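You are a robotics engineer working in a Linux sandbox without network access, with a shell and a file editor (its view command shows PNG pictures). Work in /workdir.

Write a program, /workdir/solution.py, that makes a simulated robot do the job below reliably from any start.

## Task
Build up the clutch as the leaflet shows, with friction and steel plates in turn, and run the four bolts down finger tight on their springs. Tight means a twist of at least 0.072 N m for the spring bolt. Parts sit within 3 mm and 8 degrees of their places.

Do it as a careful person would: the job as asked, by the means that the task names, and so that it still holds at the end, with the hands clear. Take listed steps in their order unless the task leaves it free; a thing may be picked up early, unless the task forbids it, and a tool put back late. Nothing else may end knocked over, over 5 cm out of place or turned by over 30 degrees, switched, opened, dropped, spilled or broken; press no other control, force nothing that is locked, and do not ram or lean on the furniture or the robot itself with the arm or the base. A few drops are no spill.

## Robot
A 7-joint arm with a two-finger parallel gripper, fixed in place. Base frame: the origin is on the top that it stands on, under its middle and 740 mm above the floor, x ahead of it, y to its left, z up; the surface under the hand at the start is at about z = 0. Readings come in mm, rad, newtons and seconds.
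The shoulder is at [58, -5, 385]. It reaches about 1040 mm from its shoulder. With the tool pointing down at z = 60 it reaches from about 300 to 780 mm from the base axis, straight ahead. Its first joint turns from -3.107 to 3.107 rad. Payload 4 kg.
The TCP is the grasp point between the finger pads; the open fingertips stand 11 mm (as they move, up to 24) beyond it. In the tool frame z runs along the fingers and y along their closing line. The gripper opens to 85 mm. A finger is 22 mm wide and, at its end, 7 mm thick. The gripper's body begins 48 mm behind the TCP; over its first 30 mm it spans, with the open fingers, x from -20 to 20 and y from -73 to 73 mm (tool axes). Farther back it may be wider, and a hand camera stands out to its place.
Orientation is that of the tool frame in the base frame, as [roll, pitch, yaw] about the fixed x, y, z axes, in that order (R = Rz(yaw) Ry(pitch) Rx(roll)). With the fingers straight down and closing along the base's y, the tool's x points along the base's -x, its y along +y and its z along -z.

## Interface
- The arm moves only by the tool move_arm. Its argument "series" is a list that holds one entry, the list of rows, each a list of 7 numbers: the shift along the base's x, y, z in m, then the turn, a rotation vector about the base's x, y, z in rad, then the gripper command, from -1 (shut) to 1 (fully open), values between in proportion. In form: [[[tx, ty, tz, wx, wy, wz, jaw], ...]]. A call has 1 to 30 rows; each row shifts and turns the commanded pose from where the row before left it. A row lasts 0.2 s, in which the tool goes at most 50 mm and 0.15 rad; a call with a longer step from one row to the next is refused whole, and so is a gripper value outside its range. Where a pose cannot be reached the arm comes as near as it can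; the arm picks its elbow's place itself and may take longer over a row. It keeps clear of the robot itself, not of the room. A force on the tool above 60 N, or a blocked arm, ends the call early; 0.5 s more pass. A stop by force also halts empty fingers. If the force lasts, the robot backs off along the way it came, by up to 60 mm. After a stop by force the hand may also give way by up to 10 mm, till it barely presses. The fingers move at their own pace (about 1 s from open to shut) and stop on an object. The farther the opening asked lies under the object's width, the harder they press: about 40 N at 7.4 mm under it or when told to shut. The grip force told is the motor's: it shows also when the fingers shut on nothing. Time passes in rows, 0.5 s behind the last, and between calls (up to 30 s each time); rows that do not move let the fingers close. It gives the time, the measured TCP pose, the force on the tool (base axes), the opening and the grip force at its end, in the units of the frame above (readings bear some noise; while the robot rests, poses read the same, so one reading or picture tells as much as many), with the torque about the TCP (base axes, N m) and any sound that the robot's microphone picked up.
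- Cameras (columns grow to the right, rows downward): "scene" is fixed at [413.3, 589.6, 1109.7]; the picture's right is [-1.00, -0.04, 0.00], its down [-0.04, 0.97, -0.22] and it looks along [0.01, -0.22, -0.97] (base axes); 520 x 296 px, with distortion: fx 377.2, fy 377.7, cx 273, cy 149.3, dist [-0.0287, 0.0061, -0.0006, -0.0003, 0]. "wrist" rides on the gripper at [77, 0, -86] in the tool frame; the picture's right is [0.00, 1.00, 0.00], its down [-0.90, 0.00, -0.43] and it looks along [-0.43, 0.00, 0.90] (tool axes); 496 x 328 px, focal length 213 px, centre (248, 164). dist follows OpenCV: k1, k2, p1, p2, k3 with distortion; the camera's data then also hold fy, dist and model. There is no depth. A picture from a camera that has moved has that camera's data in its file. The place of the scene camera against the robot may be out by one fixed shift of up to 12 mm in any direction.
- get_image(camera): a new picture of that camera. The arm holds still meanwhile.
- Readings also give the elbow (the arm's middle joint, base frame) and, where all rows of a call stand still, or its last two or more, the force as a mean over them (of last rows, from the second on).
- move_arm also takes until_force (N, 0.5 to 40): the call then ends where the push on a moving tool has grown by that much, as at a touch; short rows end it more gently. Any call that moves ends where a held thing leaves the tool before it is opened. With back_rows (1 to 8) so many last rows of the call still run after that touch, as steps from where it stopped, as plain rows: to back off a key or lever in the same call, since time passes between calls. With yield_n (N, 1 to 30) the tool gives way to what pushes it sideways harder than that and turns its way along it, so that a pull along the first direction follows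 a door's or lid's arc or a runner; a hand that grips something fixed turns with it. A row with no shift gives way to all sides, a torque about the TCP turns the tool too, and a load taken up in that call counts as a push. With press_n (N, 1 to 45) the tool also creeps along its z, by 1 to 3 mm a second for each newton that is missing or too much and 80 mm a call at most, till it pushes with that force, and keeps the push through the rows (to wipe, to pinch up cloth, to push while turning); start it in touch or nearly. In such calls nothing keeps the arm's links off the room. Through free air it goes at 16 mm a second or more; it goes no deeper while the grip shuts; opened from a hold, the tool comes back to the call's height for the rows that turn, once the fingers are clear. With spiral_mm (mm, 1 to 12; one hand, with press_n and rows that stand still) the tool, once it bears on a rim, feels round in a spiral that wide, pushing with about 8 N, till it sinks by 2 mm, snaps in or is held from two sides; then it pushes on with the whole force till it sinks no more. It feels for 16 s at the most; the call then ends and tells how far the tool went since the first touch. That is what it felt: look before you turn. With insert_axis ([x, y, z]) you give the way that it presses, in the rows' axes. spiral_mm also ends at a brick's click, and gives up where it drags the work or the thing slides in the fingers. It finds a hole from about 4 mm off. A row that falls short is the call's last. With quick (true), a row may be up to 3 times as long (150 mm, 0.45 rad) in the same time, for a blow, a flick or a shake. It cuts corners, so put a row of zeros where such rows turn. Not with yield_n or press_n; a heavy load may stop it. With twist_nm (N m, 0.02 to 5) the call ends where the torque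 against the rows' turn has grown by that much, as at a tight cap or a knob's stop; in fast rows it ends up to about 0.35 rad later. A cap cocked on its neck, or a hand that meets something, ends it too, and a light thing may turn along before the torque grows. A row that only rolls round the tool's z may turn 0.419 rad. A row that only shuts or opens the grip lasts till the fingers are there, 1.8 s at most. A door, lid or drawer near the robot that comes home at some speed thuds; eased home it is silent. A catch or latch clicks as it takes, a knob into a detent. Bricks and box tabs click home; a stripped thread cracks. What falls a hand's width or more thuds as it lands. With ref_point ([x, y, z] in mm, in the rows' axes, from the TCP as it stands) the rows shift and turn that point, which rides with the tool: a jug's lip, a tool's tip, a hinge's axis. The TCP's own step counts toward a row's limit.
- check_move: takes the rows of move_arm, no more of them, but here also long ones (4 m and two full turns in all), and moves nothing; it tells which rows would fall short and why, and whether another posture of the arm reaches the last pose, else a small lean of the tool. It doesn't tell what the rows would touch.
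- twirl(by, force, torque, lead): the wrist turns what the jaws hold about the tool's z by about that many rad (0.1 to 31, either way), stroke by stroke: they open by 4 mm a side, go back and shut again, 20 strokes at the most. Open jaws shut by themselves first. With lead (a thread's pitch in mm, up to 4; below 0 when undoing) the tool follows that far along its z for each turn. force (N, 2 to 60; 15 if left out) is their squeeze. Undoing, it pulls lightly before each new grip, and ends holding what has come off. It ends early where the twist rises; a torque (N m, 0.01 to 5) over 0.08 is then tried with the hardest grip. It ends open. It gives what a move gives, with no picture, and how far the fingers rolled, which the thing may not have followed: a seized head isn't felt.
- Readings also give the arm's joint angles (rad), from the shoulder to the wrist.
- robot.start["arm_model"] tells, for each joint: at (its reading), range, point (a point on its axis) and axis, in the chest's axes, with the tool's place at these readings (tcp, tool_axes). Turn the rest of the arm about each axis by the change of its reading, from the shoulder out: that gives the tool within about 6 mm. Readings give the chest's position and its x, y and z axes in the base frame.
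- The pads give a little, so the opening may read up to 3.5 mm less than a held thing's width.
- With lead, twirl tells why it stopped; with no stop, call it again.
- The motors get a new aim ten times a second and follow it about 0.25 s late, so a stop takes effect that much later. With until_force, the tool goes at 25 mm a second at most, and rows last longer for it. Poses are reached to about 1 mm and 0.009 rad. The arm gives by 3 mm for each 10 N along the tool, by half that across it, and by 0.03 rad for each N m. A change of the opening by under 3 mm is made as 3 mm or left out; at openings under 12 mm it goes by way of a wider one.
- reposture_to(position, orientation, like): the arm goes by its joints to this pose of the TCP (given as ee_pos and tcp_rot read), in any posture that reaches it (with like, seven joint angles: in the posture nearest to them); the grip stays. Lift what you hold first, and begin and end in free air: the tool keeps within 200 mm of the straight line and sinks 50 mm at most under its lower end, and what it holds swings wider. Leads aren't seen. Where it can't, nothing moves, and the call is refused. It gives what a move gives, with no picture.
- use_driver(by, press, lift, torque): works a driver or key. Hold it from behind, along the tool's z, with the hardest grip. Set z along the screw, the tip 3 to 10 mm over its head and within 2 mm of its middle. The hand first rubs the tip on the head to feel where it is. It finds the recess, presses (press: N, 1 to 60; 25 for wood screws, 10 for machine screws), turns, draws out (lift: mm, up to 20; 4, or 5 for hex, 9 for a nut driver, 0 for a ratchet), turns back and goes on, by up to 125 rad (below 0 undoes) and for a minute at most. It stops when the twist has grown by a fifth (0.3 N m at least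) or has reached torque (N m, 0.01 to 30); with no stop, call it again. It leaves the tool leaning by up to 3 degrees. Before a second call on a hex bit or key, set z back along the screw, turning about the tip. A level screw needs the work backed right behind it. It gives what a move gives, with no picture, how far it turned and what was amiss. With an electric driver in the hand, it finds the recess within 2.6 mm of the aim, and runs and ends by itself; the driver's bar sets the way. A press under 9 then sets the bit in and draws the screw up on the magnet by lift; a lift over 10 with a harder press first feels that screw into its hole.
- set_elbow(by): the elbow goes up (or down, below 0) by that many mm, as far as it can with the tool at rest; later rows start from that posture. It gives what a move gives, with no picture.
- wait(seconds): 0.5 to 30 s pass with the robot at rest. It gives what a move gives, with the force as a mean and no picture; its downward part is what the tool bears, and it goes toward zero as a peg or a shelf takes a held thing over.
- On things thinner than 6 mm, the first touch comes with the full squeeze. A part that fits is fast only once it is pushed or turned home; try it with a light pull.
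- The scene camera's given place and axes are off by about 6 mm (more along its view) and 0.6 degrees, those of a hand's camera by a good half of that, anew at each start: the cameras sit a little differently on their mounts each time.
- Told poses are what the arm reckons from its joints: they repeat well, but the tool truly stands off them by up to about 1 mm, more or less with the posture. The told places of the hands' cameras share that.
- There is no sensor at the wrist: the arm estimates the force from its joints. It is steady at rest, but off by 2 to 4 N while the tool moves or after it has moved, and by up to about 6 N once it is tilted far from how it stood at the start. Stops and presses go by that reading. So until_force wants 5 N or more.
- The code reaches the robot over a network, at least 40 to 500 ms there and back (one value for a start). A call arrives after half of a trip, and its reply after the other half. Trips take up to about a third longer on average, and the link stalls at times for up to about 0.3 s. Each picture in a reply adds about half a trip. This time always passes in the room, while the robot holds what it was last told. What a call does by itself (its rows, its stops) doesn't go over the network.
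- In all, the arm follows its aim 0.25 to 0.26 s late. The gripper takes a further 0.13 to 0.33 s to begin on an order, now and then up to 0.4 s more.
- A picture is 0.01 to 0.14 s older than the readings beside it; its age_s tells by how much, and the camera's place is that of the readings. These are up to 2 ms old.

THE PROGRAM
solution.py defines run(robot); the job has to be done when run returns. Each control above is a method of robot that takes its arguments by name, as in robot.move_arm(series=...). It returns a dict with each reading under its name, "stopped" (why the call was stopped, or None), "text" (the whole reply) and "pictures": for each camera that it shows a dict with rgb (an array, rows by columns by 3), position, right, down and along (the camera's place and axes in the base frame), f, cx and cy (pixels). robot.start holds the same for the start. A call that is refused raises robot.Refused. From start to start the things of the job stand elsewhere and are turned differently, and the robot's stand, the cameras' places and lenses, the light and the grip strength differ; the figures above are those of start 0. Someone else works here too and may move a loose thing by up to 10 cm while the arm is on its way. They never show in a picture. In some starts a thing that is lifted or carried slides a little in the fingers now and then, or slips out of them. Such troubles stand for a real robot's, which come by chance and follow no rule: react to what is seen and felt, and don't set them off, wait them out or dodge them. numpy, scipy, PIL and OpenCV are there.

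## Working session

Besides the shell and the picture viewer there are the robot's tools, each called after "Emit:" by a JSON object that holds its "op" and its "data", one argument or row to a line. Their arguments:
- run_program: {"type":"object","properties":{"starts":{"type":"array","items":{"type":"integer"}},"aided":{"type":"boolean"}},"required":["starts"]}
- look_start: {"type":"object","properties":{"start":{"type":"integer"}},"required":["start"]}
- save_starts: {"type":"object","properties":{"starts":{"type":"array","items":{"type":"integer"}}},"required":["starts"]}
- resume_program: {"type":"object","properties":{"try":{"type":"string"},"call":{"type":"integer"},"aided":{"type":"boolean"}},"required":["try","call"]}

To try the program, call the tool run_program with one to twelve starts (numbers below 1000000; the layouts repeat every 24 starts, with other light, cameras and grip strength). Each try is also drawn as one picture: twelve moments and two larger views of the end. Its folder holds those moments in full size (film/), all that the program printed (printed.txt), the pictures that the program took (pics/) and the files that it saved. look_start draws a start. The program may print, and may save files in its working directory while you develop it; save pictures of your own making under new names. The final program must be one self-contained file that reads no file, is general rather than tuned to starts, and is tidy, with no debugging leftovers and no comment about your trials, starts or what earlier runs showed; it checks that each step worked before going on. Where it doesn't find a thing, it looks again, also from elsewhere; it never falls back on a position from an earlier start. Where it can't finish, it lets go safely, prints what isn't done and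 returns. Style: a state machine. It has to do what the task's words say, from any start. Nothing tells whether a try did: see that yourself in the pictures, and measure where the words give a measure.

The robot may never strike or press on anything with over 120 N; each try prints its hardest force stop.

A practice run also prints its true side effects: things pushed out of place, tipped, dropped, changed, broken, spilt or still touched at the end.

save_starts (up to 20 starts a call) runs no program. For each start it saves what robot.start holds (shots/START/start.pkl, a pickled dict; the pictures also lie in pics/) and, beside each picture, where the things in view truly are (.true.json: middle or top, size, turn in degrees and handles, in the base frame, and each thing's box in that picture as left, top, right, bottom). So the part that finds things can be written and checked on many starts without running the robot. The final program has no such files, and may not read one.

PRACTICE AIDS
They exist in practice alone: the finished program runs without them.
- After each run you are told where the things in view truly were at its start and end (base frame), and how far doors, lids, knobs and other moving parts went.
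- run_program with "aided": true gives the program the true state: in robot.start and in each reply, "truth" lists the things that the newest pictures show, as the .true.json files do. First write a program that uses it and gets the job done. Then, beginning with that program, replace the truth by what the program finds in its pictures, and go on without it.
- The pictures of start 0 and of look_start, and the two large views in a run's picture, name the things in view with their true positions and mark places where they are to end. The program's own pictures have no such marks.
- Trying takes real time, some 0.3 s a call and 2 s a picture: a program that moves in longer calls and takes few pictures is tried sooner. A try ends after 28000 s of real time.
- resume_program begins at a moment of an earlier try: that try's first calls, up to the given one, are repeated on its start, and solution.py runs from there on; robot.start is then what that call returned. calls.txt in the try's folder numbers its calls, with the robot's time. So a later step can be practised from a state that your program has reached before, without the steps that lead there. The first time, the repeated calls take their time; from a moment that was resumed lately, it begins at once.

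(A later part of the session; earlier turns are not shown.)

```bash
cd /workdir && cat src/a_base.py src/b_arm.py
```

```text
"""Builds up the clutch: seven plates, pressure plate, bearing, pin, springs and bolts.

The hand camera is calibrated on the clutch basket, every part is found by fitting its known
shape to pictures, and a state machine takes each part through find, pick, fit and check.
Lengths are in mm and angles in rad, in the robot's base frame unless said otherwise.
"""
import contextlib
import functools
import itertools
from dataclasses import dataclass, field, replace

import cv2
import numpy as np
from scipy import linalg, ndimage, optimize
from scipy.spatial.transform import Rotation

PI = np.pi
UP = np.array([0.0, 0.0, 1.0])


class Trouble(Exception):
    """A step did not work; the state machine recovers and tries again."""


class NoWay(Trouble):
    """The arm cannot get there."""


class Dropped(Trouble):
    """The held part has left the fingers."""


# ---------------------------------------------------------------------------------------------
# Geometry
# ---------------------------------------------------------------------------------------------

def vec(*values):
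    return np.array(values, float)


def unit(v):
    return v / (np.linalg.norm(v, axis=-1, keepdims=True) + 1e-12)


def wrap(angle, period=2 * PI):
    return (angle + period / 2) % period - period / 2


def heading(angle):
    return np.stack([np.cos(angle), np.sin(angle), np.zeros_like(angle, float)], -1)


def bearing_of(v):
    return np.arctan2(v[..., 1], v[..., 0])


def flat_distance(a, b):
    return np.linalg.norm((np.asarray(a)[..., :2] - np.asarray(b)[..., :2]), axis=-1)


def rot(rotvec):
    return Rotation.from_rotvec(rotvec).as_matrix()


def rotvec_of(matrix):
    return Rotation.from_matrix(matrix).as_rotvec()


def rot_z(angle):
    c, s = np.cos(angle), np.sin(angle)
    return np.array([[c, -s, 0], [s, c, 0], [0, 0, 1.0]])


def rot_y(angle):
    c, s = np.cos(angle), np.sin(angle)
    return np.array([[c, 0, s], [0, 1.0, 0], [-s, 0, c]])


def swing(a, b):
    """The shortest rotation that takes direction a to direction b."""
    axis = np.cross(a, b)
    if np.linalg.norm(axis) < 1e-9:
        return np.eye(3) if a @ b > 0 else rot(PI * unit(np.cross(a, [0.6, 0.8, 0.1])))
    return rot(unit(axis) * np.arctan2(np.linalg.norm(axis), a @ b))


def angle_between(a, b):
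    """The angle of the rotation that takes one orientation to the other."""
    return float(np.arccos(np.clip((np.sum(a * b) - 1) / 2, -1, 1)))


def tool_down(yaw):
    """Fingers straight down, with the hand camera looking toward the bearing yaw."""
    return rot_z(yaw) @ np.diag([-1.0, 1.0, -1.0])


@dataclass
class Pose:
    p: np.ndarray
    R: np.ndarray = field(default_factory=lambda: np.eye(3))

    def __call__(self, points):
        return np.asarray(points, float) @ self.R.T + self.p

    def __matmul__(self, other):
        return Pose(self(other.p), self.R @ other.R)

    def local(self, points):
        return (np.asarray(points, float) - self.p) @ self.R

    def shifted(self, by):
        return Pose(self.p + by, self.R)

    def nudged(self, by):
        """Shifted by the first three numbers and turned in place by the last three."""
        return Pose(self.p + by[:3], rot(by[3:6]) @ self.R)

    def offset_from(self, other):
        return np.r_[self.p - other.p, rotvec_of(self.R @ other.R.T)]

    def turned(self, angle):
        """Turned about its own z."""
        return Pose(self.p, self.R @ rot_z(angle))

    @property
    def inverse(self):
        return Pose(-self.R.T @ self.p, self.R.T)

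    @property
    def axis(self):
        return self.R[:, 2]

    @property
    def tilt(self):
        return float(np.arccos(np.clip(self.R[2, 2], -1, 1)))

    @property
    def yaw(self):
        return float(np.arctan2(self.R[1, 0] - self.R[0, 1], self.R[0, 0] + self.R[1, 1]))


def level(x, y, z=0.0, yaw=0.0):
    return Pose(vec(x, y, z), rot_z(yaw))


@dataclass
class Box:
    pose: Pose
    half: tuple

    def distance(self, points):
        d = np.abs(self.pose.local(points)) - self.half
        return np.linalg.norm(np.maximum(d, 0), axis=-1) + np.minimum(d.max(-1), 0)

    def pieces(self):
        return [self.pose(np.array(list(itertools.product((-1, 1), repeat=3))) * self.half)]


@dataclass
class Tube:
    """A cylinder about its pose's z, from low to high, hollow if it has a bore."""
    pose: Pose
    radius: float
    low: float
    high: float
    bore: float = -1e3

    def distance(self, points):
        q = self.pose.local(points)
        r = np.hypot(q[..., 0], q[..., 1])
        a = np.maximum(r - self.radius, self.bore - r)
        b = np.maximum(q[..., 2] - self.high, self.low - q[..., 2])
        return np.hypot(np.maximum(a, 0), np.maximum(b, 0)) + np.minimum(np.maximum(a, b), 0)

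    def pieces(self):
        """The corner points of convex pieces that make it up."""
        turn = heading(np.arange(25) * PI / 12)
        rings = self.pose([r * turn + z * UP for r in (self.radius, max(self.bore, 0))
                           for z in (self.low, self.high)])
        if self.bore < 0:
            return [rings[:2, :24].reshape(-1, 3)]
        return [rings[:, k:k + 2].reshape(-1, 3) for k in range(24)]


@dataclass
class Shrunk:
    solid: object
    by: float

    def distance(self, points):
        return self.solid.distance(points) + self.by


class Clutter:
    """Low things of no known shape: the marked cells of a level grid, up to a height."""

    def __init__(self, corner, cell, marked, height):
        self.corner, self.cell, self.height = corner, cell, height
        self.gap = cell * (ndimage.distance_transform_edt(~marked) - 0.5 if marked.any()
                           else np.full(marked.shape, 1e3))

    def distance(self, points):
        cells = np.moveaxis((points[..., 1::-1] - self.corner[1::-1]) / self.cell, -1, 0)
        aside = ndimage.map_coordinates(self.gap, cells, order=1, cval=1e3)
        above = points[..., 2] - self.height
        return np.where(above > 0, np.hypot(np.maximum(aside, 0), above), aside)


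def clearance(solids, points, radii=0.0, table=True):
    """The least gap between balls and the solids, taken over the points' last axis."""
    gap = points[..., 2] if table else np.full(points.shape[:-1], 1e3)
    for solid in solids:
        gap = np.minimum(gap, solid.distance(points))
    return (gap - radii).min(-1)


# ---------------------------------------------------------------------------------------------
# The arm and its hand
# ---------------------------------------------------------------------------------------------

SHOULDER = vec(60, 0, 385)
UPPER_ARM, FOREARM, WRIST = 420.8, 314.3, 309.5
JOINT_LOW = vec(-2.9, -2.1, -2.9, 0.28, -2.75, -1.88, -2.8)
JOINT_HIGH = vec(2.9, 2.1, 2.9, 2.42, 2.75, 1.88, 2.8)
STEP_MM, STEP_RAD = 1.0, np.radians(0.5)          # the arm takes its orders in these steps
STAND = [Box(level(15, 47, 82), (108, 176, 22)), Tube(level(15, 0), 112, 0, 70),
         Tube(level(60, 0), 50, 0, 300), Tube(level(-55, 172), 28, 0, 1200)]
BODY_BALLS = np.array(
    [(0, 0, -72, 33), (0, 0, -105, 42), (0, 0, -140, 44), (0, 0, -180, 44), (0, 0, -225, 46),
     (0, 0, -270, 48), (0, 0, -310, 54), (79, 0, -102, 23), (52, 0, -122, 18),
     (-42, 0, -95, 20), (-42, 0, -120, 20), (52, -28, -152, 28), (52, 28, -152, 28)], float)


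def finger_reach(opening):
    """How far the fingertips stand beyond the TCP."""
    return float(np.interp(opening, [12, 25, 42, 64, 85], [24.2, 23.9, 22.1, 17.8, 11.0]))


@functools.lru_cache(maxsize=64)
def finger_points(opening):
    """Points on the skin of both fingers, in the tool frame."""
    tip = finger_reach(opening)
    return np.array([(x, side * (opening / 2 + y * np.interp(back, [9, 12, 38], [7, 10.5, 14])), tip - back)
                     for back in (0, 3, 6, 9, 12, 16, 20, 26, 32, 38) for x in np.linspace(-11, 11, 7)
                     for y in (0, 0.5, 1) for side in (-1, 1)])


def hand_balls(opening):
    """Balls (x, y, z, radius) that cover the hand behind the finger pads."""
    root, half = finger_reach(opening) - 38, opening / 2
    links = [(x, side * y, z, 10) for x in (-8, 8) for side in (-1, 1) for y, z in
             ((half + 9, root - 4), (half + 21, root - 2), (half / 2 + 12, root - 22),
              (half / 2 + 34, root - 18), (half / 2 + 43, -50), (half / 3 + 30, -62))]
    return np.vstack([links, BODY_BALLS])


def posture(pose, swivel=0.0):
    """Both sets of joint angles that reach a pose with the elbow swung aside by swivel."""
    line = pose.p - WRIST * pose.axis - SHOULDER
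    span = np.linalg.norm(line)
    if not 200 < span < UPPER_ARM + FOREARM - 1:
        return []
    along = line / span
    above = unit(UP - along * along[2])
    side = vec(along[1], -along[0], 0) / np.hypot(along[0], along[1])
    foot = (span ** 2 + UPPER_ARM ** 2 - FOREARM ** 2) / (2 * span)
    elbow = foot * along + np.sqrt(UPPER_ARM ** 2 - foot ** 2) * (
        np.cos(swivel) * above + np.sin(swivel) * side)
    q1, q2 = np.arctan2(elbow[1], elbow[0]), np.arccos(elbow[2] / UPPER_ARM)
    frame = rot_z(q1) @ rot_y(q2)
    fore = (line - elbow) @ frame / FOREARM
    q3, q4 = -np.arctan2(fore[1], fore[0]), np.arccos(np.clip(fore[2], -1, 1))
    m = (frame @ rot_z(-q3) @ rot_y(q4)).T @ pose.R
    q5, q6 = -np.arctan2(m[1, 2], m[0, 2]), np.arccos(np.clip(m[2, 2], -1, 1))
    q7 = PI - np.arctan2(m[2, 1], -m[2, 0])
    return [wrap(vec(q1, q2, q3, q4, q5, q6, q7)),
            wrap(vec(q1, q2, q3, q4, q5 + PI, -q6, q7 + PI))]


def postures(pose):
    """Usable joint angles for a pose, each with a cost for how awkward it is, best first."""
    found = []
    for swivel in (0.0, -0.35, 0.35, -0.7, 0.7):
        for q in posture(pose, swivel):
            room = np.minimum(q - JOINT_LOW, JOINT_HIGH - q)
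            if room.min() > 0:
                cost = (abs(swivel) + 0.1 * abs(q[4]) + 2 * max(0, 0.25 - abs(q[5]))
                        + 1.5 * np.maximum(0, vec(0.2, 0.2, 0.2, 0.12, 0.6, 0.2, 0.6) - room).sum())
                found.append((cost, q))
    return sorted(found, key=lambda item: item[0])


class Arm:
    """Moves the hand, keeps the latest readings and plans paths round known solids."""

    def __init__(self, robot, solids):
        self.robot, self.solids = robot, solids
        self.reading = robot.start
        self.jaw = min(1.0, self.opening / 42.5 - 1)
        self.load = None                     # balls that cover the held part, in the tool frame
        model = robot.start["arm_model"]
        chest = Pose(vec(*robot.start["chest position"]), np.array(robot.start["chest axes"]).T)
        self.rest = vec(*model["at"])
        self.pivots = chest(model["point"])
        self.axes = unit(np.array(model["axis"]) @ chest.R.T)
        self.rest_pose = self.pose

    @property
    def pose(self):
        return Pose(vec(*self.reading["ee_pos"]),
                    Rotation.from_euler("xyz", self.reading["tcp_rot"]).as_matrix())

    @property
    def joints(self):
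        return vec(*self.reading["joint angles"])

    @property
    def opening(self):
        return float(self.reading["grip_width"])

    @property
    def force(self):
        return vec(*self.reading["contact_force"])

    @property
    def stopped(self):
        return self.reading["stopped"] or ""

    def call(self, control, **arguments):
        try:
            self.reading = getattr(self.robot, control)(**arguments)
        except self.robot.Refused as refusal:
            raise NoWay(f"{control} was refused: {refusal}") from refusal
        if "held thing left" in self.stopped:
            self.reading = {**self.reading, "stopped": None}
            if self.load is not None:
                self.load = None
                raise Dropped("the part slipped out of the fingers")
        return self.reading

    # -- planning

    def forward(self, joints):
        """TCP places, tool axes, elbows and wrists for rows of joint angles."""
        R, t, marks = np.eye(3), np.zeros(3), []
        for k, (pivot, axis) in enumerate(zip(self.pivots, self.axes)):
            marks.append(R @ pivot + t)
            R = R @ rot(np.outer(joints[:, k] - self.rest[k], axis))
            t = marks[-1] - R @ pivot
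        return R @ self.rest_pose.p + t, R @ self.rest_pose.R, marks[3], marks[5]

    def refine(self, q, pose):
        """Moves joint angles of the ideal arm onto the real one's for the same pose."""
        for _ in range(4):
            p, R, _, _ = self.forward(np.vstack([q, q + 1e-4 * np.eye(7)]))
            miss = np.hstack([p - pose.p, 300 * rotvec_of(R @ pose.R.T)])
            slope = (miss[1:] - miss[0]).T / 1e-4
            q = q - slope.T @ np.linalg.solve(slope @ slope.T + 100 * np.eye(6), miss[0])
        return q

    def link_gap(self, joints, solids):
        _, _, elbow, wrist = self.forward(np.atleast_2d(joints))
        share = np.linspace(0, 1, 8)[:, None, None]
        balls = np.concatenate([elbow + share[:6] * (SHOULDER - elbow),
                                elbow + share * (wrist - elbow)])
        return clearance(solids, balls.reshape(-1, 3), 52.0)

    def hand_gaps(self, p, R, solids, opening=None):
        """The gaps between the hand with its load and the solids, at rows of tool poses."""
        opening = self.opening if opening is None else opening
        tip, half = finger_reach(opening), opening / 2
        balls = [hand_balls(opening),
                 [(0, side * (half + 4), tip - back, 13) for side in (-1, 1) for back in (9, 25)]]
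        balls = np.vstack(balls + ([] if self.load is None else [self.load]))
        return clearance(solids, p[:, None] + np.einsum("nij,kj->nki", R, balls[:, :3]), balls[:, 3])

    def way_is_clear(self, marks, solids):
        """Whether straight ways through joint angles keep a gap, which may shrink toward the ends."""
        path = np.vstack([np.linspace(a, b, 3 + int(np.abs(b - a).max() / 0.03))
                          for a, b in zip(marks, marks[1:])])
        p, R, _, _ = self.forward(path)
        gaps = self.hand_gaps(p, R, solids)
        needed = np.minimum(*(gaps[end] - 3 + 0.15 * np.linalg.norm(p - p[end], axis=1) for end in (0, -1)))
        links = min(18, self.link_gap(path[[0, -1]], solids) - 3)
        return (gaps > np.minimum(needed, 24)).all() and self.link_gap(path, solids) > links

    def choose(self, pose, solids, near):
        """The cost and joint angles of the best posture for a pose, or None."""
        ranked = sorted(((cost + 0.12 * np.abs(q - near).max(), q) for cost, q in postures(pose)),
                        key=lambda item: item[0])
        return next(((cost, q) for cost, q in ranked if self.link_gap(q, solids) > 12), None)

    def raised(self, pose, height, solids, near):
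        """Joint angles for a pose above the given one, drawn in or out to be in reach."""
        outward = unit((pose.p - SHOULDER) * [1, 1, 0])
        for shift in (0, -50, 50, -100, 100, -180):
            via = pose.shifted(UP * max(0, height - pose.p[2]) + shift * outward)
            for q in sorted((q for _, q in postures(via)), key=lambda q: np.abs(q - near).sum()):
                if self.link_gap(q, solids) > 12:
                    return self.refine(q, via)
        return None

    def routes(self, pose, goal, solids):
        """Lists of joint angles that lead to a pose, the lower and more direct ones first."""
        yield [goal]
        for height in (110, 150, 200, 260, 340, 420):
            first = self.raised(self.pose, height, solids, self.joints)
            last = self.raised(pose, height, solids, goal)
            if first is not None and last is not None:
                yield from ([last, goal], [first, goal], [first, last, goal])
                middle = (first + last) / 2
                p, R, _, _ = self.forward(middle[None])
                between = self.raised(Pose(p[0], R[0]), height, solids, middle)
                if between is not None:
                    yield [first, between, last, goal]

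    # -- moving

    def travel(self, pose):
        """Goes to a pose in free air by the joints, clear of all that is known."""
        solids = self.solids()
        best = self.choose(pose, solids, self.joints)
        if best is None:
            raise NoWay("a pose is out of reach")
        goal = self.refine(best[1], pose)
        for route in self.routes(pose, goal, solids):
            marks = [self.joints] + route
            if self.way_is_clear(marks, solids) and all(
                    self.follow(a, b, pose if b is goal else None) for a, b in zip(marks, marks[1:])):
                return
        raise NoWay("no clear way to a pose")

    def follow(self, start, end, pose):
        """Runs the joints from start to end, in pieces that keep the tool near a straight line.

        Tells whether the arm could do that.
        """
        p, R, _, _ = self.forward(np.linspace(start, end, 9))
        chord, middle = np.linspace(p[0], p[-1], 9), (start + end) / 2
        if (np.linalg.norm(p - chord, axis=1).max() > 150
                or p[:, 2].min() < min(p[0, 2], p[-1, 2]) - 35):
            return self.follow(start, middle, None) and self.follow(middle, end, pose)
        if np.abs(self.joints - start).max() > 0.25:
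            return self.trace(start, end, pose)
        goal = pose or Pose(p[-1], R[-1])
        try:
            self.call("reposture_to", position=goal.p.tolist(), like=end.tolist(),
                      orientation=Rotation.from_matrix(goal.R).as_euler("xyz").tolist())
        except NoWay:
            return self.trace(start, end, pose)
        if self.stopped or np.linalg.norm(self.pose.p - goal.p) > 15:
            raise Trouble(f"the arm did not arrive: {self.stopped}")
        return True

    def trace(self, start, end, pose):
        """Takes the tool by rows along the way that it would go with the joints; tells if it could."""
        p, R, _, _ = self.forward(np.linspace(start, end, 300))
        rows, last = [], self.pose
        for k, via in enumerate(map(Pose, p, R)):
            step = via.offset_from(last)
            if np.linalg.norm(step[:3]) > 36 or np.linalg.norm(step[3:]) > 0.11 or k == len(p) - 1:
                rows, last = rows + [[*(step[:3] / 1000), *step[3:], self.jaw]], via
        for first in range(0, len(rows), 30):
            if self.robot.check_move(series=[rows[first:first + 30]]).get("would fall short"):
                return False
            self.call("move_arm", series=[rows[first:first + 30]])
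            if self.stopped:
                raise Trouble(f"a move was stopped: {self.stopped}")
        if np.linalg.norm(self.pose.p - last.p) > 15:
            return False
        self.line(pose or last)
        return True

    def rows_to(self, pose, pace):
        """Rows of whole steps along the straight line to a pose, pace mm each at most."""
        shift, turn = pose.p - self.pose.p, rotvec_of(pose.R @ self.pose.R.T)
        count = int(np.ceil(max(1, np.linalg.norm(shift) / pace, np.linalg.norm(turn) / 0.13)))
        steps = np.r_[[STEP_MM] * 3, [STEP_RAD] * 3]
        marks = np.round(np.outer(np.arange(count + 1) / count, np.r_[shift, turn]) / steps) * steps
        return [[*(row[:3] / 1000), *row[3:], self.jaw] for row in np.diff(marks, axis=0)]

    def line(self, pose, pace=35.0, touch=None):
        """Goes straight to a pose. With touch it stops at that force and tells if it did."""
        extra = {} if touch is None else {"until_force": touch}
        for _ in range(3):
            rows = self.rows_to(pose, pace)
            self.call("move_arm", series=[rows[:30]], **extra)
            if self.stopped and touch is None:
                raise Trouble(f"a move was stopped: {self.stopped}")
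            if self.stopped or np.linalg.norm(self.pose.p - pose.p) < 8:
                return bool(self.stopped)
        raise Trouble("a move fell short")

    def settle(self, pose, pace=35.0):
        """Goes straight to a pose and trims the last step off the error."""
        for _ in range(3):
            self.call("move_arm", series=[self.rows_to(pose, pace) + self.still(1)])
            if self.stopped:
                raise Trouble(f"a move was stopped: {self.stopped}")
            if (np.abs(self.pose.p - pose.p).max() < 0.7 * STEP_MM
                    and np.abs(rotvec_of(pose.R @ self.pose.R.T)).max() < 0.8 * STEP_RAD):
                return
        if np.linalg.norm(self.pose.p - pose.p) > 4:
            raise Trouble("a move fell short")

    def lower(self, pose, force):
        """Goes down to a pose, or till a touch is felt twice at one height; returns how far short."""
        short = np.inf
        while self.line(pose, 5, touch=force):
            before, short = short, self.pose.p[2] - pose.p[2]
            if short < 1.5 or before - short < 1.5:
                break
        return self.pose.p[2] - pose.p[2]

    def lift(self, height):
        self.line(self.pose.shifted(UP * height))

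    def still(self, count):
        return [[0, 0, 0, 0, 0, 0, self.jaw]] * count

    def set_jaws(self, opening):
        self.jaw = float(np.clip(opening / 42.5 - 1, -1, 1))
        self.call("move_arm", series=[self.still(1)])

    def open_wide(self):
        """Opens the jaws fully, first rising as far as that needs."""
        if self.opening < 80:
            places = self.pose.p + np.outer(np.arange(0, 120, 10), UP)
            gaps = self.hand_gaps(places, np.array([self.pose.R] * len(places)), self.solids(), 85.0)
            if gaps[0] <= 0:
                self.line(Pose(places[(gaps > 0).argmax()], self.pose.R))
            self.set_jaws(85)
```

```bash
cd /workdir && cat src/i_hand.py src/j_job.py
```

```text
# ---------------------------------------------------------------------------------------------
# Taking parts, putting them down and turning the bolts
# ---------------------------------------------------------------------------------------------

THREAD_PITCH = 1.0
TWIST = 0.15                                 # N m: finger tight, with a margin over the 0.072 asked for


class Hand:
    """Carries out planned grips, trimming each by a picture taken just before it."""

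    def __init__(self, arm, eyes, bench):
        self.arm, self.eyes, self.bench = arm, eyes, bench

    def reach(self, part, grip):
        """Brings the open fingers round a part; returns the part's pose."""
        arm, bench, kind = self.arm, self.bench, part.kind
        part.shunned.append(grip.start.R @ grip.hold.R)
        arm.set_jaws(grip.gape)
        arm.travel((grip.start @ grip.hold).shifted(HOVER * UP))
        lying = 0.3 < grip.start.tilt < 2.8
        free = freedoms((4, 4, 2, 0.02, 0.02, 0.04) if kind in PLATES else (4, 4, 0, 0, 0, 0.15 * lying))
        pose, quality = refit(kind, [self.eyes.snap()], grip.start, free, bench.hiders(part.middle, part),
                              bench.alike(part), kind is BOLT and grip.start.tilt < 0.1)
        note("hover", kind.name, quality, pose.offset_from(grip.start))
        if quality < 0.45 or flat_distance(pose.p, grip.start.p) > 7:
            raise Trouble(f"the {kind.name} is not seen where it was")
        tool = pose @ grip.hold
        arm.settle(tool.shifted(24 * UP))
        on_floor = kind in RINGS and grip.hold(finger_points(20))[:, 2].min() > 0
        beyond = 4 * on_floor
        short = arm.lower(tool.shifted(-beyond * UP), 7) - beyond
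        if short > 2.5:
            raise Trouble(f"the fingers met something beside the {kind.name}")
        if arm.stopped and not on_floor:
            arm.lift(1)
        return pose

    def pick(self, part, grip):
        arm, kind = self.arm, part.kind
        part.measured = False
        pose = self.reach(part, grip)
        arm.set_jaws(0)
        note("grip", arm.opening, grip.pinch.width, arm.pose.offset_from(pose @ grip.hold))
        if not (-4 if grip.pinch.sure else -10) < arm.opening - grip.pinch.width < 3 or arm.opening < 3:
            raise Trouble(f"the {kind.name} was not gripped as planned")
        grip.hold = pose.inverse @ arm.pose
        grip.hold.p += grip.hold.R[:, 1] * ((grip.pinch.frame.p - grip.hold.p) @ grip.hold.R[:, 1])
        self.take_load(part, grip)
        if arm.line(arm.pose.shifted(12 * UP), 5, touch=18):
            self.let_go(grip.gape)
            raise Trouble(f"the {kind.name} is caught on something")
        arm.lift(HOVER - 4)
        self.check_hold(part, grip, self.eyes.snap(), 0.62)
        part.shunned.pop()

    def take_load(self, part, grip):
        kind = part.kind
        balls = (np.c_[(kind.radius - 7) * heading(TURNS), np.full(24, 9.0)] if kind in PLATES
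                 else np.array([[*kind.middle, 16]]))
        self.arm.load = np.c_[grip.hold.local(balls[:, :3]), balls[:, 3]]
        part.pose = self.arm.pose @ grip.hold.inverse

    def check_hold(self, part, grip, picture, least):
        """Finds how the part sits in the fingers; tells whether it was seen there."""
        tool, kind = self.arm.pose, part.kind
        pose = tool @ grip.hold.inverse

        def fit(start, spread, handicap):
            found, quality = refit(kind, [picture], start, freedoms(spread, tool.R), [], self.bench.alike(part))
            return quality - handicap, found

        if kind in PLATES:
            fits = [fit(pose, (4, 2, 4, 0.06, 0.1, 0.06), 0)]
            pinch = Pose(pose(grip.pinch.frame.p), tool.R)
            for x, z, pitch in itertools.product((0, -5, 5), (0, 4), (0, -0.15, 0.15, -0.3, 0.3)):
                if max(quality for quality, _ in fits) < 0.6:
                    slid = pinch @ Pose(vec(x, 0, z), rot_y(pitch)) @ pinch.inverse @ pose
                    fits.append(fit(slid, (4, 2, 4, 0.06, 0.1, 0.06), 0.05))
        else:
            fits = [fit(pose, (3, 0.5, 0.3, 0, 0, 0), 0), fit(pose, (3, 0.5, 2, 0, 0.15, 0), 0.05)]
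        quality, found = max(fits, key=lambda item: item[0])
        note("hold", kind.name, len(fits), fits[0][0], quality, found.offset_from(pose).reshape(2, 3) @ tool.R, self.arm.opening)
        if grip.pinch.sure and quality > least:
            grip.hold = found.inverse @ tool
        self.take_load(part, grip)
        return quality > least

    def put(self, part, grip, target):
        """Carries the held part to a target, lowers it there and lets it go."""
        arm, kind = self.arm, part.kind
        target = replace(target, drop=target.drop + 2.5, lean=target.lean + 0.2)
        planner = Planner(arm, self.bench, part)
        _, choice = planner.best_goal(grip.pinch, grip.hold, target)
        if choice is None:
            raise NoWay(f"the {kind.name} cannot be put on the {target.name} as it is held")
        goal, rise = choice
        lowest = min(goal(kind.points())[:, 2].min(), (goal @ grip.hold)(finger_points(20))[:, 2].min())
        clear = max(target.top - lowest, rise)
        arm.travel((goal @ grip.hold).shifted((clear + 16) * UP))
        if target.name != "bench":
            picture = self.eyes.snap()
            if not self.check_hold(part, grip, picture, 0.4):
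                raise Trouble(f"the {kind.name} is not seen in the fingers")
            rise = planner.rises(grip.pinch, grip.hold, [goal], target.drop)[0]
            if rise > target.drop:
                raise Trouble(f"the {kind.name} has slid in the fingers")
            goal = self.eyes.drift(picture, target.name, part) @ goal
        tool = (goal @ grip.hold).shifted(rise * UP)
        arm.settle(tool.shifted((clear - rise + 4) * UP))
        part.pose = goal.shifted(-target.fall * UP)
        self.insert(part, grip, tool, target)
        self.let_go(grip.pinch.width + LET_GO)
        self.rise_over(target.top)

    def insert(self, part, grip, tool, target):
        """Lowers the hand to a pose, feeling for the way in if the part meets a rim."""
        arm = self.arm
        short = arm.lower(tool.shifted(-target.press * UP), 6)
        note("down", bool(arm.stopped), arm.pose.offset_from(tool), arm.force)
        if target.snug and short > 1.5:
            arm.call("move_arm", series=[arm.still(2)], press_n=9, spiral_mm=4, insert_axis=[0, 0, -1])
            note("spiral", arm.pose.offset_from(tool), arm.force, arm.stopped[:150])
        if target.name != "bench" and (arm.pose.p[2] > tool.p[2] + 4 or flat_distance(arm.pose.p, tool.p) > 5.5):
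            raise Trouble(f"the {part.kind.name} did not go in")
        if part.kind is BOLT and target.name == "basket" and not self.thread_holds(grip):
            raise Trouble("the bolt's thread has not caught")

    def thread_holds(self, grip):
        """Gives the held bolt a first turn and tries it with a light pull."""
        arm = self.arm
        start = arm.pose
        axis = Pose(start(grip.hold.inverse.p))
        arm.line(axis.turned(-0.6) @ axis.inverse @ start, touch=15)
        arm.line(arm.pose.shifted(9 * UP), 3, touch=14)
        note("pull", arm.pose.offset_from(start), arm.force, arm.stopped[:60])
        return arm.pose.p[2] < start.p[2] + 3

    def let_go(self, opening):
        self.arm.load = None
        self.arm.set_jaws(opening)

    def rise_over(self, top):
        """Lifts the hand straight up till the fingertips are well over a height."""
        arm = self.arm
        arm.lift(max(top + 20 - arm.pose(finger_points(round(arm.opening)))[:, 2].min(), 20))

    def ease(self, ring, seat):
        """Presses lightly on a ring that has stuck above its seat, and works it into line."""
        arm = self.arm
        tools = [Pose(ring.middle + finger_reach(85) * UP, tool_down(yaw)) for yaw in TURNS]
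        _, best = Planner(arm, self.bench, ring).cheapest(tools, np.zeros(len(tools)))
        if best is None:
            raise NoWay(f"the {ring.kind.name} is out of reach")
        arm.open_wide()
        arm.travel(tools[best].shifted((POST_TOP + 10 - ring.middle[2]) * UP))
        arm.settle(tools[best].shifted(12 * UP))
        arm.lower(tools[best].shifted(-4 * UP), 6)
        sunk, period = min(arm.pose.p[2], tools[best].p[2]) - 2.5, 2 * PI / ring.kind.repeats
        turn = wrap(seat.yaw - ring.pose.yaw, period)
        strokes = [arm.rows_to(arm.pose.nudged(np.r_[(seat.p - ring.pose.p)[:2], 0, 0, 0, turn]), 1)]
        strokes += [[[0, 0, 0, 0, 0, side * 3 * STEP_RAD, 1.0]] * 4 for side in [1] + [-1] * int(period / 0.1 + 1)]
        for rows in strokes:
            arm.call("move_arm", series=[rows + arm.still(1)], press_n=5)
            note("ease", np.degrees(turn), arm.pose.offset_from(tools[best]), arm.force, arm.stopped[:100])
            if arm.pose.p[2] < sunk or arm.stopped:
                break
        self.rise_over(POST_TOP)

    def run_down(self, bolt):
        """Turns a bolt down by its head; tells whether the twist has risen to tight."""
        arm = self.arm
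        hold = Pose((3.5 + finger_reach(HEAD_PINCH.width)) * UP, tool_down(0))
        _, grip = Planner(arm, self.bench, bolt).best_grip(HEAD_PINCH, hold)
        if grip is None:
            raise NoWay("no way to turn a bolt")
        height, stops = self.reach(bolt, grip).p[2], 0
        bolt.shunned.pop()
        for _ in range(10):
            reading = arm.call("twirl", by=8, force=15, torque=TWIST, lead=THREAD_PITCH)
            arm.jaw = arm.opening / 42.5 - 1
            note("twirl", reading["fingers rolled"], arm.pose((0, 0, 20)) - bolt.pose.p, np.degrees(lean_of(arm.pose.R)), arm.opening, arm.stopped[:100])
            height = max(height - THREAD_PITCH * abs(reading["fingers rolled"]) / (2 * PI), BOLT_SEAT)
            stops = stops + 1 if "torque asked" in arm.stopped else 0
            head = arm.pose((0, 0, hold.p[2] - 6))
            arm.line(Pose(vec(*head[:2], height + hold.p[2]), swing(arm.pose.axis, -UP) @ arm.pose.R), 4, touch=12)
            if stops == 2:
                break
        self.rise_over(bolt.pose.p[2] + 10)
        bolt.pose = level(*bolt.pose.p[:2], height)
        return stops == 2


# ---------------------------------------------------------------------------------------------
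# The job
# ---------------------------------------------------------------------------------------------

STEPS = [FRICTION, STEEL] * 3 + [FRICTION, PRESSURE, BEARING, PIN] + [SPRING] * 4 + [BOLT] * 4
PATIENCE = 40                                # picks and troubles that one step may take


def seat(bench, kind):
    """The target in the clutch for the next part of a kind. The posts are filled crosswise."""
    def poses(z, count, place=(0, 0)):
        return [bench.basket @ level(*place[:2], z, 2 * PI * k / count) for k in range(count)]

    done = len(bench.fitted(kind))
    if kind in RINGS:
        height = FLANGE_TOP + PLATE_PAIR * done + 3 * (kind is STEEL)
        return Target("basket", poses(RIM_TOP + 5, kind.repeats), 12, POST_TOP, fall=RIM_TOP + 5 - height)
    if kind is PRESSURE:
        return Target("basket", poses(PLATE_SEAT, 4), 8, POST_TOP, 0.5, snug=True)
    if kind is BEARING:
        return Target("basket", poses(BEARING_SEAT, 8), 3.5, POST_TOP, 0.3, snug=True, press=2)
    if kind is PIN:
        return Target("basket", poses(PIN_SEAT, 8), 6, POST_TOP, 0.3, snug=True)
    if kind is SPRING:
        return Target("basket", poses(SPRING_SEAT, 24, POSTS[done]), 10, SPRING_TOP, 0.4, snug=True)
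    return Target("basket", poses(THREAD_START, 24, POSTS[done]), 2, THREAD_START + 4, 0.27, [HEAD_PINCH],
                  snug=True, press=4)


def seat_pose(bench, kind):
    target = seat(bench, kind)
    return target.poses[0].shifted(-target.fall * UP)


def parking(bench, part, tilts, drop=10):
    """The target for laying a part aside at one of some tilts.

    A ring goes onto free rails, as a steel plate cannot be pinched off the bare mat. A lying part
    is to point sideways from the arm, where the hand can lean to take it again.
    """
    if part.kind in RINGS:
        others = [other.middle for other in bench.loose(*PLATES) if other is not part]
        spots = [spot for spot in bench.rests if all(flat_distance(spot, other) > 120 for other in others)]
        floor, tilts = RAIL_TOP + 6, [np.eye(3)]
    else:
        spots, floor = bench.free_spots(part.kind.radius + 25, bench.basket((0, 270, 0)), part)[:2], 0.5
    turns = [rot_z(yaw) @ tilt for yaw in TURNS[::2] for tilt in tilts]
    return Target("bench", [part.kind.resting(spot, R, floor) for spot in spots for R in turns
                            if abs(R[:2, 2] @ unit((spot - SHOULDER)[:2])) < 0.55], drop, 24)


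def targets(bench, part, wanted):
    """Where a part may go next, the most useful first.

    One that cannot be fitted as it lies is turned up by stages: on the mat, and a bolt at last
    in the block's wide hole. One that is not wanted yet is laid aside.
    """
    kind, tilt = part.kind, np.degrees(part.pose.tilt)
    if wanted and tilt < (40 if kind in PLATES else 20):
        yield seat(bench, kind)
    if kind is BOLT and tilt < 85:
        yield Target("block", [bench.block @ level(*WIDE_HOLE, yaw) for yaw in TURNS], 9, 27, snug=True)
    for rest in {BOLT: (61, 110), PIN: (0, 90, 120)}.get(kind, (0,)):
        if rest < tilt - 20 or kind.circles is not None:
            sides = (-1, 1) if rest else (1,)
            yield parking(bench, part, [rot_y(np.radians(side * rest)) for side in sides])
    if kind.circles is None:
        yield replace(parking(bench, part, [part.pose.R]), pinches=rough_pinches(part))


def fallbacks(bench, part, grip, target):
    """Where a held part may go after a trouble: the target again, then aside or back."""
    yield from (target, target)
    yield parking(bench, part, [grip.start.R], 25)
    yield Target("bench", [grip.start.shifted(UP)], 25, grip.start.p[2] + 24, PI / 2)


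class Job:
    """The state machine. Each state is a method that returns the next state."""

    def __init__(self, robot):
        self.bench = Bench(min(265, robot.start["ee_pos"][2] - 40))
        self.arm = Arm(robot, self.bench.airspace)
        self.eyes = Eyes(self.arm, self.bench)
        self.hand = Hand(self.arm, self.eyes, self.bench)
        self.part = self.grip = self.target = self.fallbacks = None
        self.pictures = []                   # close pictures of the part that is being worked on
        self.hints = {}                      # for a kind, where a missing part was last known
        self.effort = 0                      # picks and troubles since the last part was fitted

    @property
    def steps_left(self):
        left = list(STEPS)
        for part in self.bench.fitted():
            left.remove(part.kind)
        return left

    def run(self, state):
        while state is not None:
            try:
                state = state()
            except (Trouble, ArithmeticError, ValueError, cv2.error) as trouble:
                print(f"Trouble: {trouble}")
                self.effort += 1
                state = self.dropped if isinstance(trouble, Dropped) else self.recover
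            if state is not None and self.effort > PATIENCE:
                state = self.give_up

    def learn(self):
        """Finds the station and takes stock of the parts."""
        self.eyes.learn_station()
        return self.choose

    def choose(self):
        """Picks the part to work on: the next that is wanted, or a plate that lies on it."""
        bench, self.grip = self.bench, None
        for bolt in bench.fitted(BOLT):
            if not bolt.tight:
                self.part = bolt
                return self.check
        if not self.steps_left:
            return self.finish
        for plate in bench.loose(PRESSURE):
            hidden = [kind for kind in RINGS if bench.missing(kind)]
            covers = any(flat_distance(ring.middle, plate.middle) < 118 for ring in bench.loose(*RINGS))
            if 6 < plate.pose.p[2] < 40 and (covers or hidden) and self.steps_left[0] in RINGS:
                self.hints.update((kind, plate.middle) for kind in hidden)
                self.part = plate
                return self.inspect
        parts = bench.loose(self.steps_left[0])
        if not parts:
            return self.search
        self.part = min(parts, key=self.bother)
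        return self.inspect

    def bother(self, part):
        """A rank for parts of a kind: one that is in the way goes first, one that fails last."""
        in_the_way = (flat_distance(part.middle, self.bench.block(WIDE_HOLE)) < 12
                      or flat_distance(part.middle, self.bench.basket.p) < 60)
        return (not in_the_way, part.failures // 3, part is not self.part,
                flat_distance(part.middle, self.arm.pose.p))

    def search(self):
        """Looks for a missing part: round its last place, else over the whole station."""
        bench, eyes, kind = self.bench, self.eyes, self.steps_left[0]
        self.part = None
        self.arm.open_wide()
        if kind in self.hints:
            bench.take_stock(eyes.look_about(self.hints.pop(kind) * [1, 1, 0]), [kind])
            return self.choose
        radius, turn = ((300, 0.0), (210, 0.3), (420, -0.2))[self.effort // 3 % 3]
        pictures = eyes.survey(radius, turn) + eyes.look_about(bench.basket.p)
        bench.overview = pictures if radius == 300 else bench.overview
        bench.take_stock(pictures, [kind])
        if bench.loose(kind):
            return self.choose
        bench.empty.clear()
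        self.effort += 2
        self.part = Part(kind, seat_pose(bench, kind))
        bench.parts.append(self.part)
        return self.check

    def inspect(self):
        """Measures the part in close pictures."""
        part = self.part
        self.arm.open_wide()
        self.pictures = self.eyes.inspect(part, 2.1 * self.effort if part.failures else None)
        if self.pictures is not None:
            return self.plan
        self.bench.parts.remove(part)
        self.bench.empty.append((part.kind, part.middle))
        self.hints[part.kind] = part.middle
        raise Trouble(f"the {part.kind.name} is not where it was thought to be")

    def plan(self):
        """Finds a target for the part and a grip that suits it."""
        bench, part = self.bench, self.part
        clutter = bench.clutter(self.pictures, part.middle)
        for margin in (0, 4):
            planner = Planner(self.arm, bench, part, [Shrunk(clutter, margin)])
            for target in targets(bench, part, part.kind is self.steps_left[0]):
                grip = planner.plan(target) if target.poses else None
                if grip is not None:
                    self.grip, self.target, self.fallbacks = grip, target, fallbacks(bench, part, grip, target)
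                    return self.pick
        raise NoWay(f"no way to grip the {part.kind.name}")

    def pick(self):
        self.effort += 1
        self.hand.pick(self.part, self.grip)
        return self.put

    def put(self):
        self.hand.put(self.part, self.grip, self.target)
        return self.check if self.target.name == "basket" else self.choose

    def check(self):
        """Looks whether the part sits on its seat."""
        part, self.grip = self.part, None
        if not part.fitted:
            part.pose = seat_pose(self.bench, part.kind)
        self.arm.open_wide()
        pose, was_fitted = self.eyes.verify(part), part.fitted
        part.fitted = part.measured = part.sits_at(pose)
        if part.fitted:
            if not was_fitted:
                self.effort = 0
                self.bench.empty.clear()
            if part.kind is not BOLT:
                return self.choose
            part.tight &= pose.p[2] < BOLT_SEAT + 3
            part.pose = level(*part.pose.p[:2], max(pose.p[2], BOLT_SEAT))
            return self.choose if part.tight else self.tighten
        self.effort += 1
        part.failures += 1
        if pose is None:
            return self.inspect
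        part.pose, part.measured, self.pictures = pose, True, []
        centred = flat_distance(pose.p, self.bench.basket.p) < 8
        return self.ease if part.kind in RINGS and centred and part.failures % 4 else self.plan

    def ease(self):
        """Works a ring that has stuck on the basket down onto its seat."""
        self.hand.ease(self.part, seat_pose(self.bench, self.part.kind))
        return self.check

    def tighten(self):
        self.effort += 2
        self.part.tight = self.hand.run_down(self.part)
        return self.check

    def dropped(self):
        """Takes a part that has slipped out to lie under the hand, or on its seat if that is near."""
        part = self.part
        place = (self.arm.pose @ self.grip.hold.inverse)(part.kind.middle)
        if self.target.name == "basket" and flat_distance(place, self.target.poses[0].p) < 40:
            part.pose = seat_pose(self.bench, part.kind)
        else:
            part.pose = level(*place[:2], 12 - part.kind.middle[2])
        return self.recover

    def recover(self):
        """Gets the hand clear after a trouble. A held part goes to the next of its fallbacks."""
        arm, bench, part = self.arm, self.bench, self.part
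        if bench.block is None:
            return self.learn
        if arm.load is None and self.grip is not None and arm.opening < self.grip.gape - 3:
            arm.set_jaws(self.grip.gape)
        if arm.pose.p[2] < 200:
            with contextlib.suppress(Trouble):
                arm.lift(45)
        if part not in bench.loose():
            return self.choose
        part.failures += 1
        if arm.load is None:
            near = flat_distance(part.pose.p, seat_pose(bench, part.kind).p) < 8
            return self.check if near and part.kind is self.steps_left[0] else self.choose
        self.target = next(self.fallbacks, None)
        if self.target is not None:
            return self.put
        self.set_down()
        return self.choose

    def set_down(self):
        """Lowers the held part onto whatever is under it and lets it go."""
        arm, part = self.arm, self.part
        arm.lower(arm.pose.shifted(-arm.pose.p[2] * UP), 6)
        part.pose = arm.pose @ self.grip.hold.inverse
        self.hand.let_go(self.grip.pinch.width + LET_GO)
        arm.lift(50)

    def finish(self):
        """Checks that the turning has left the pin in its place, and draws the hand back."""
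        bench = self.bench
        self.part, = bench.fitted(PIN)
        if not self.part.sits_at(self.eyes.verify(self.part)):
            return self.check
        self.eyes.look_round([(bench.basket.p, 400, 0.1)])
        print("The clutch is built up and its four bolts are finger tight.")
        return None

    def give_up(self):
        """Lets go safely and says what is not done."""
        try:
            if self.arm.load is not None:
                self.set_down()
            self.arm.lift(40)
        except Trouble as trouble:
            print(f"Trouble: {trouble}")
        left = [f"fit a {kind.name}" for kind in self.steps_left]
        left += ["tighten a bolt"] * (BOLT.count - sum(bolt.tight for bolt in self.bench.fitted(BOLT)))
        print("Not done: " + ", ".join(left or ["the last check"]))
        return None


def run(robot):
    job = Job(robot)
    job.run(job.learn)
```

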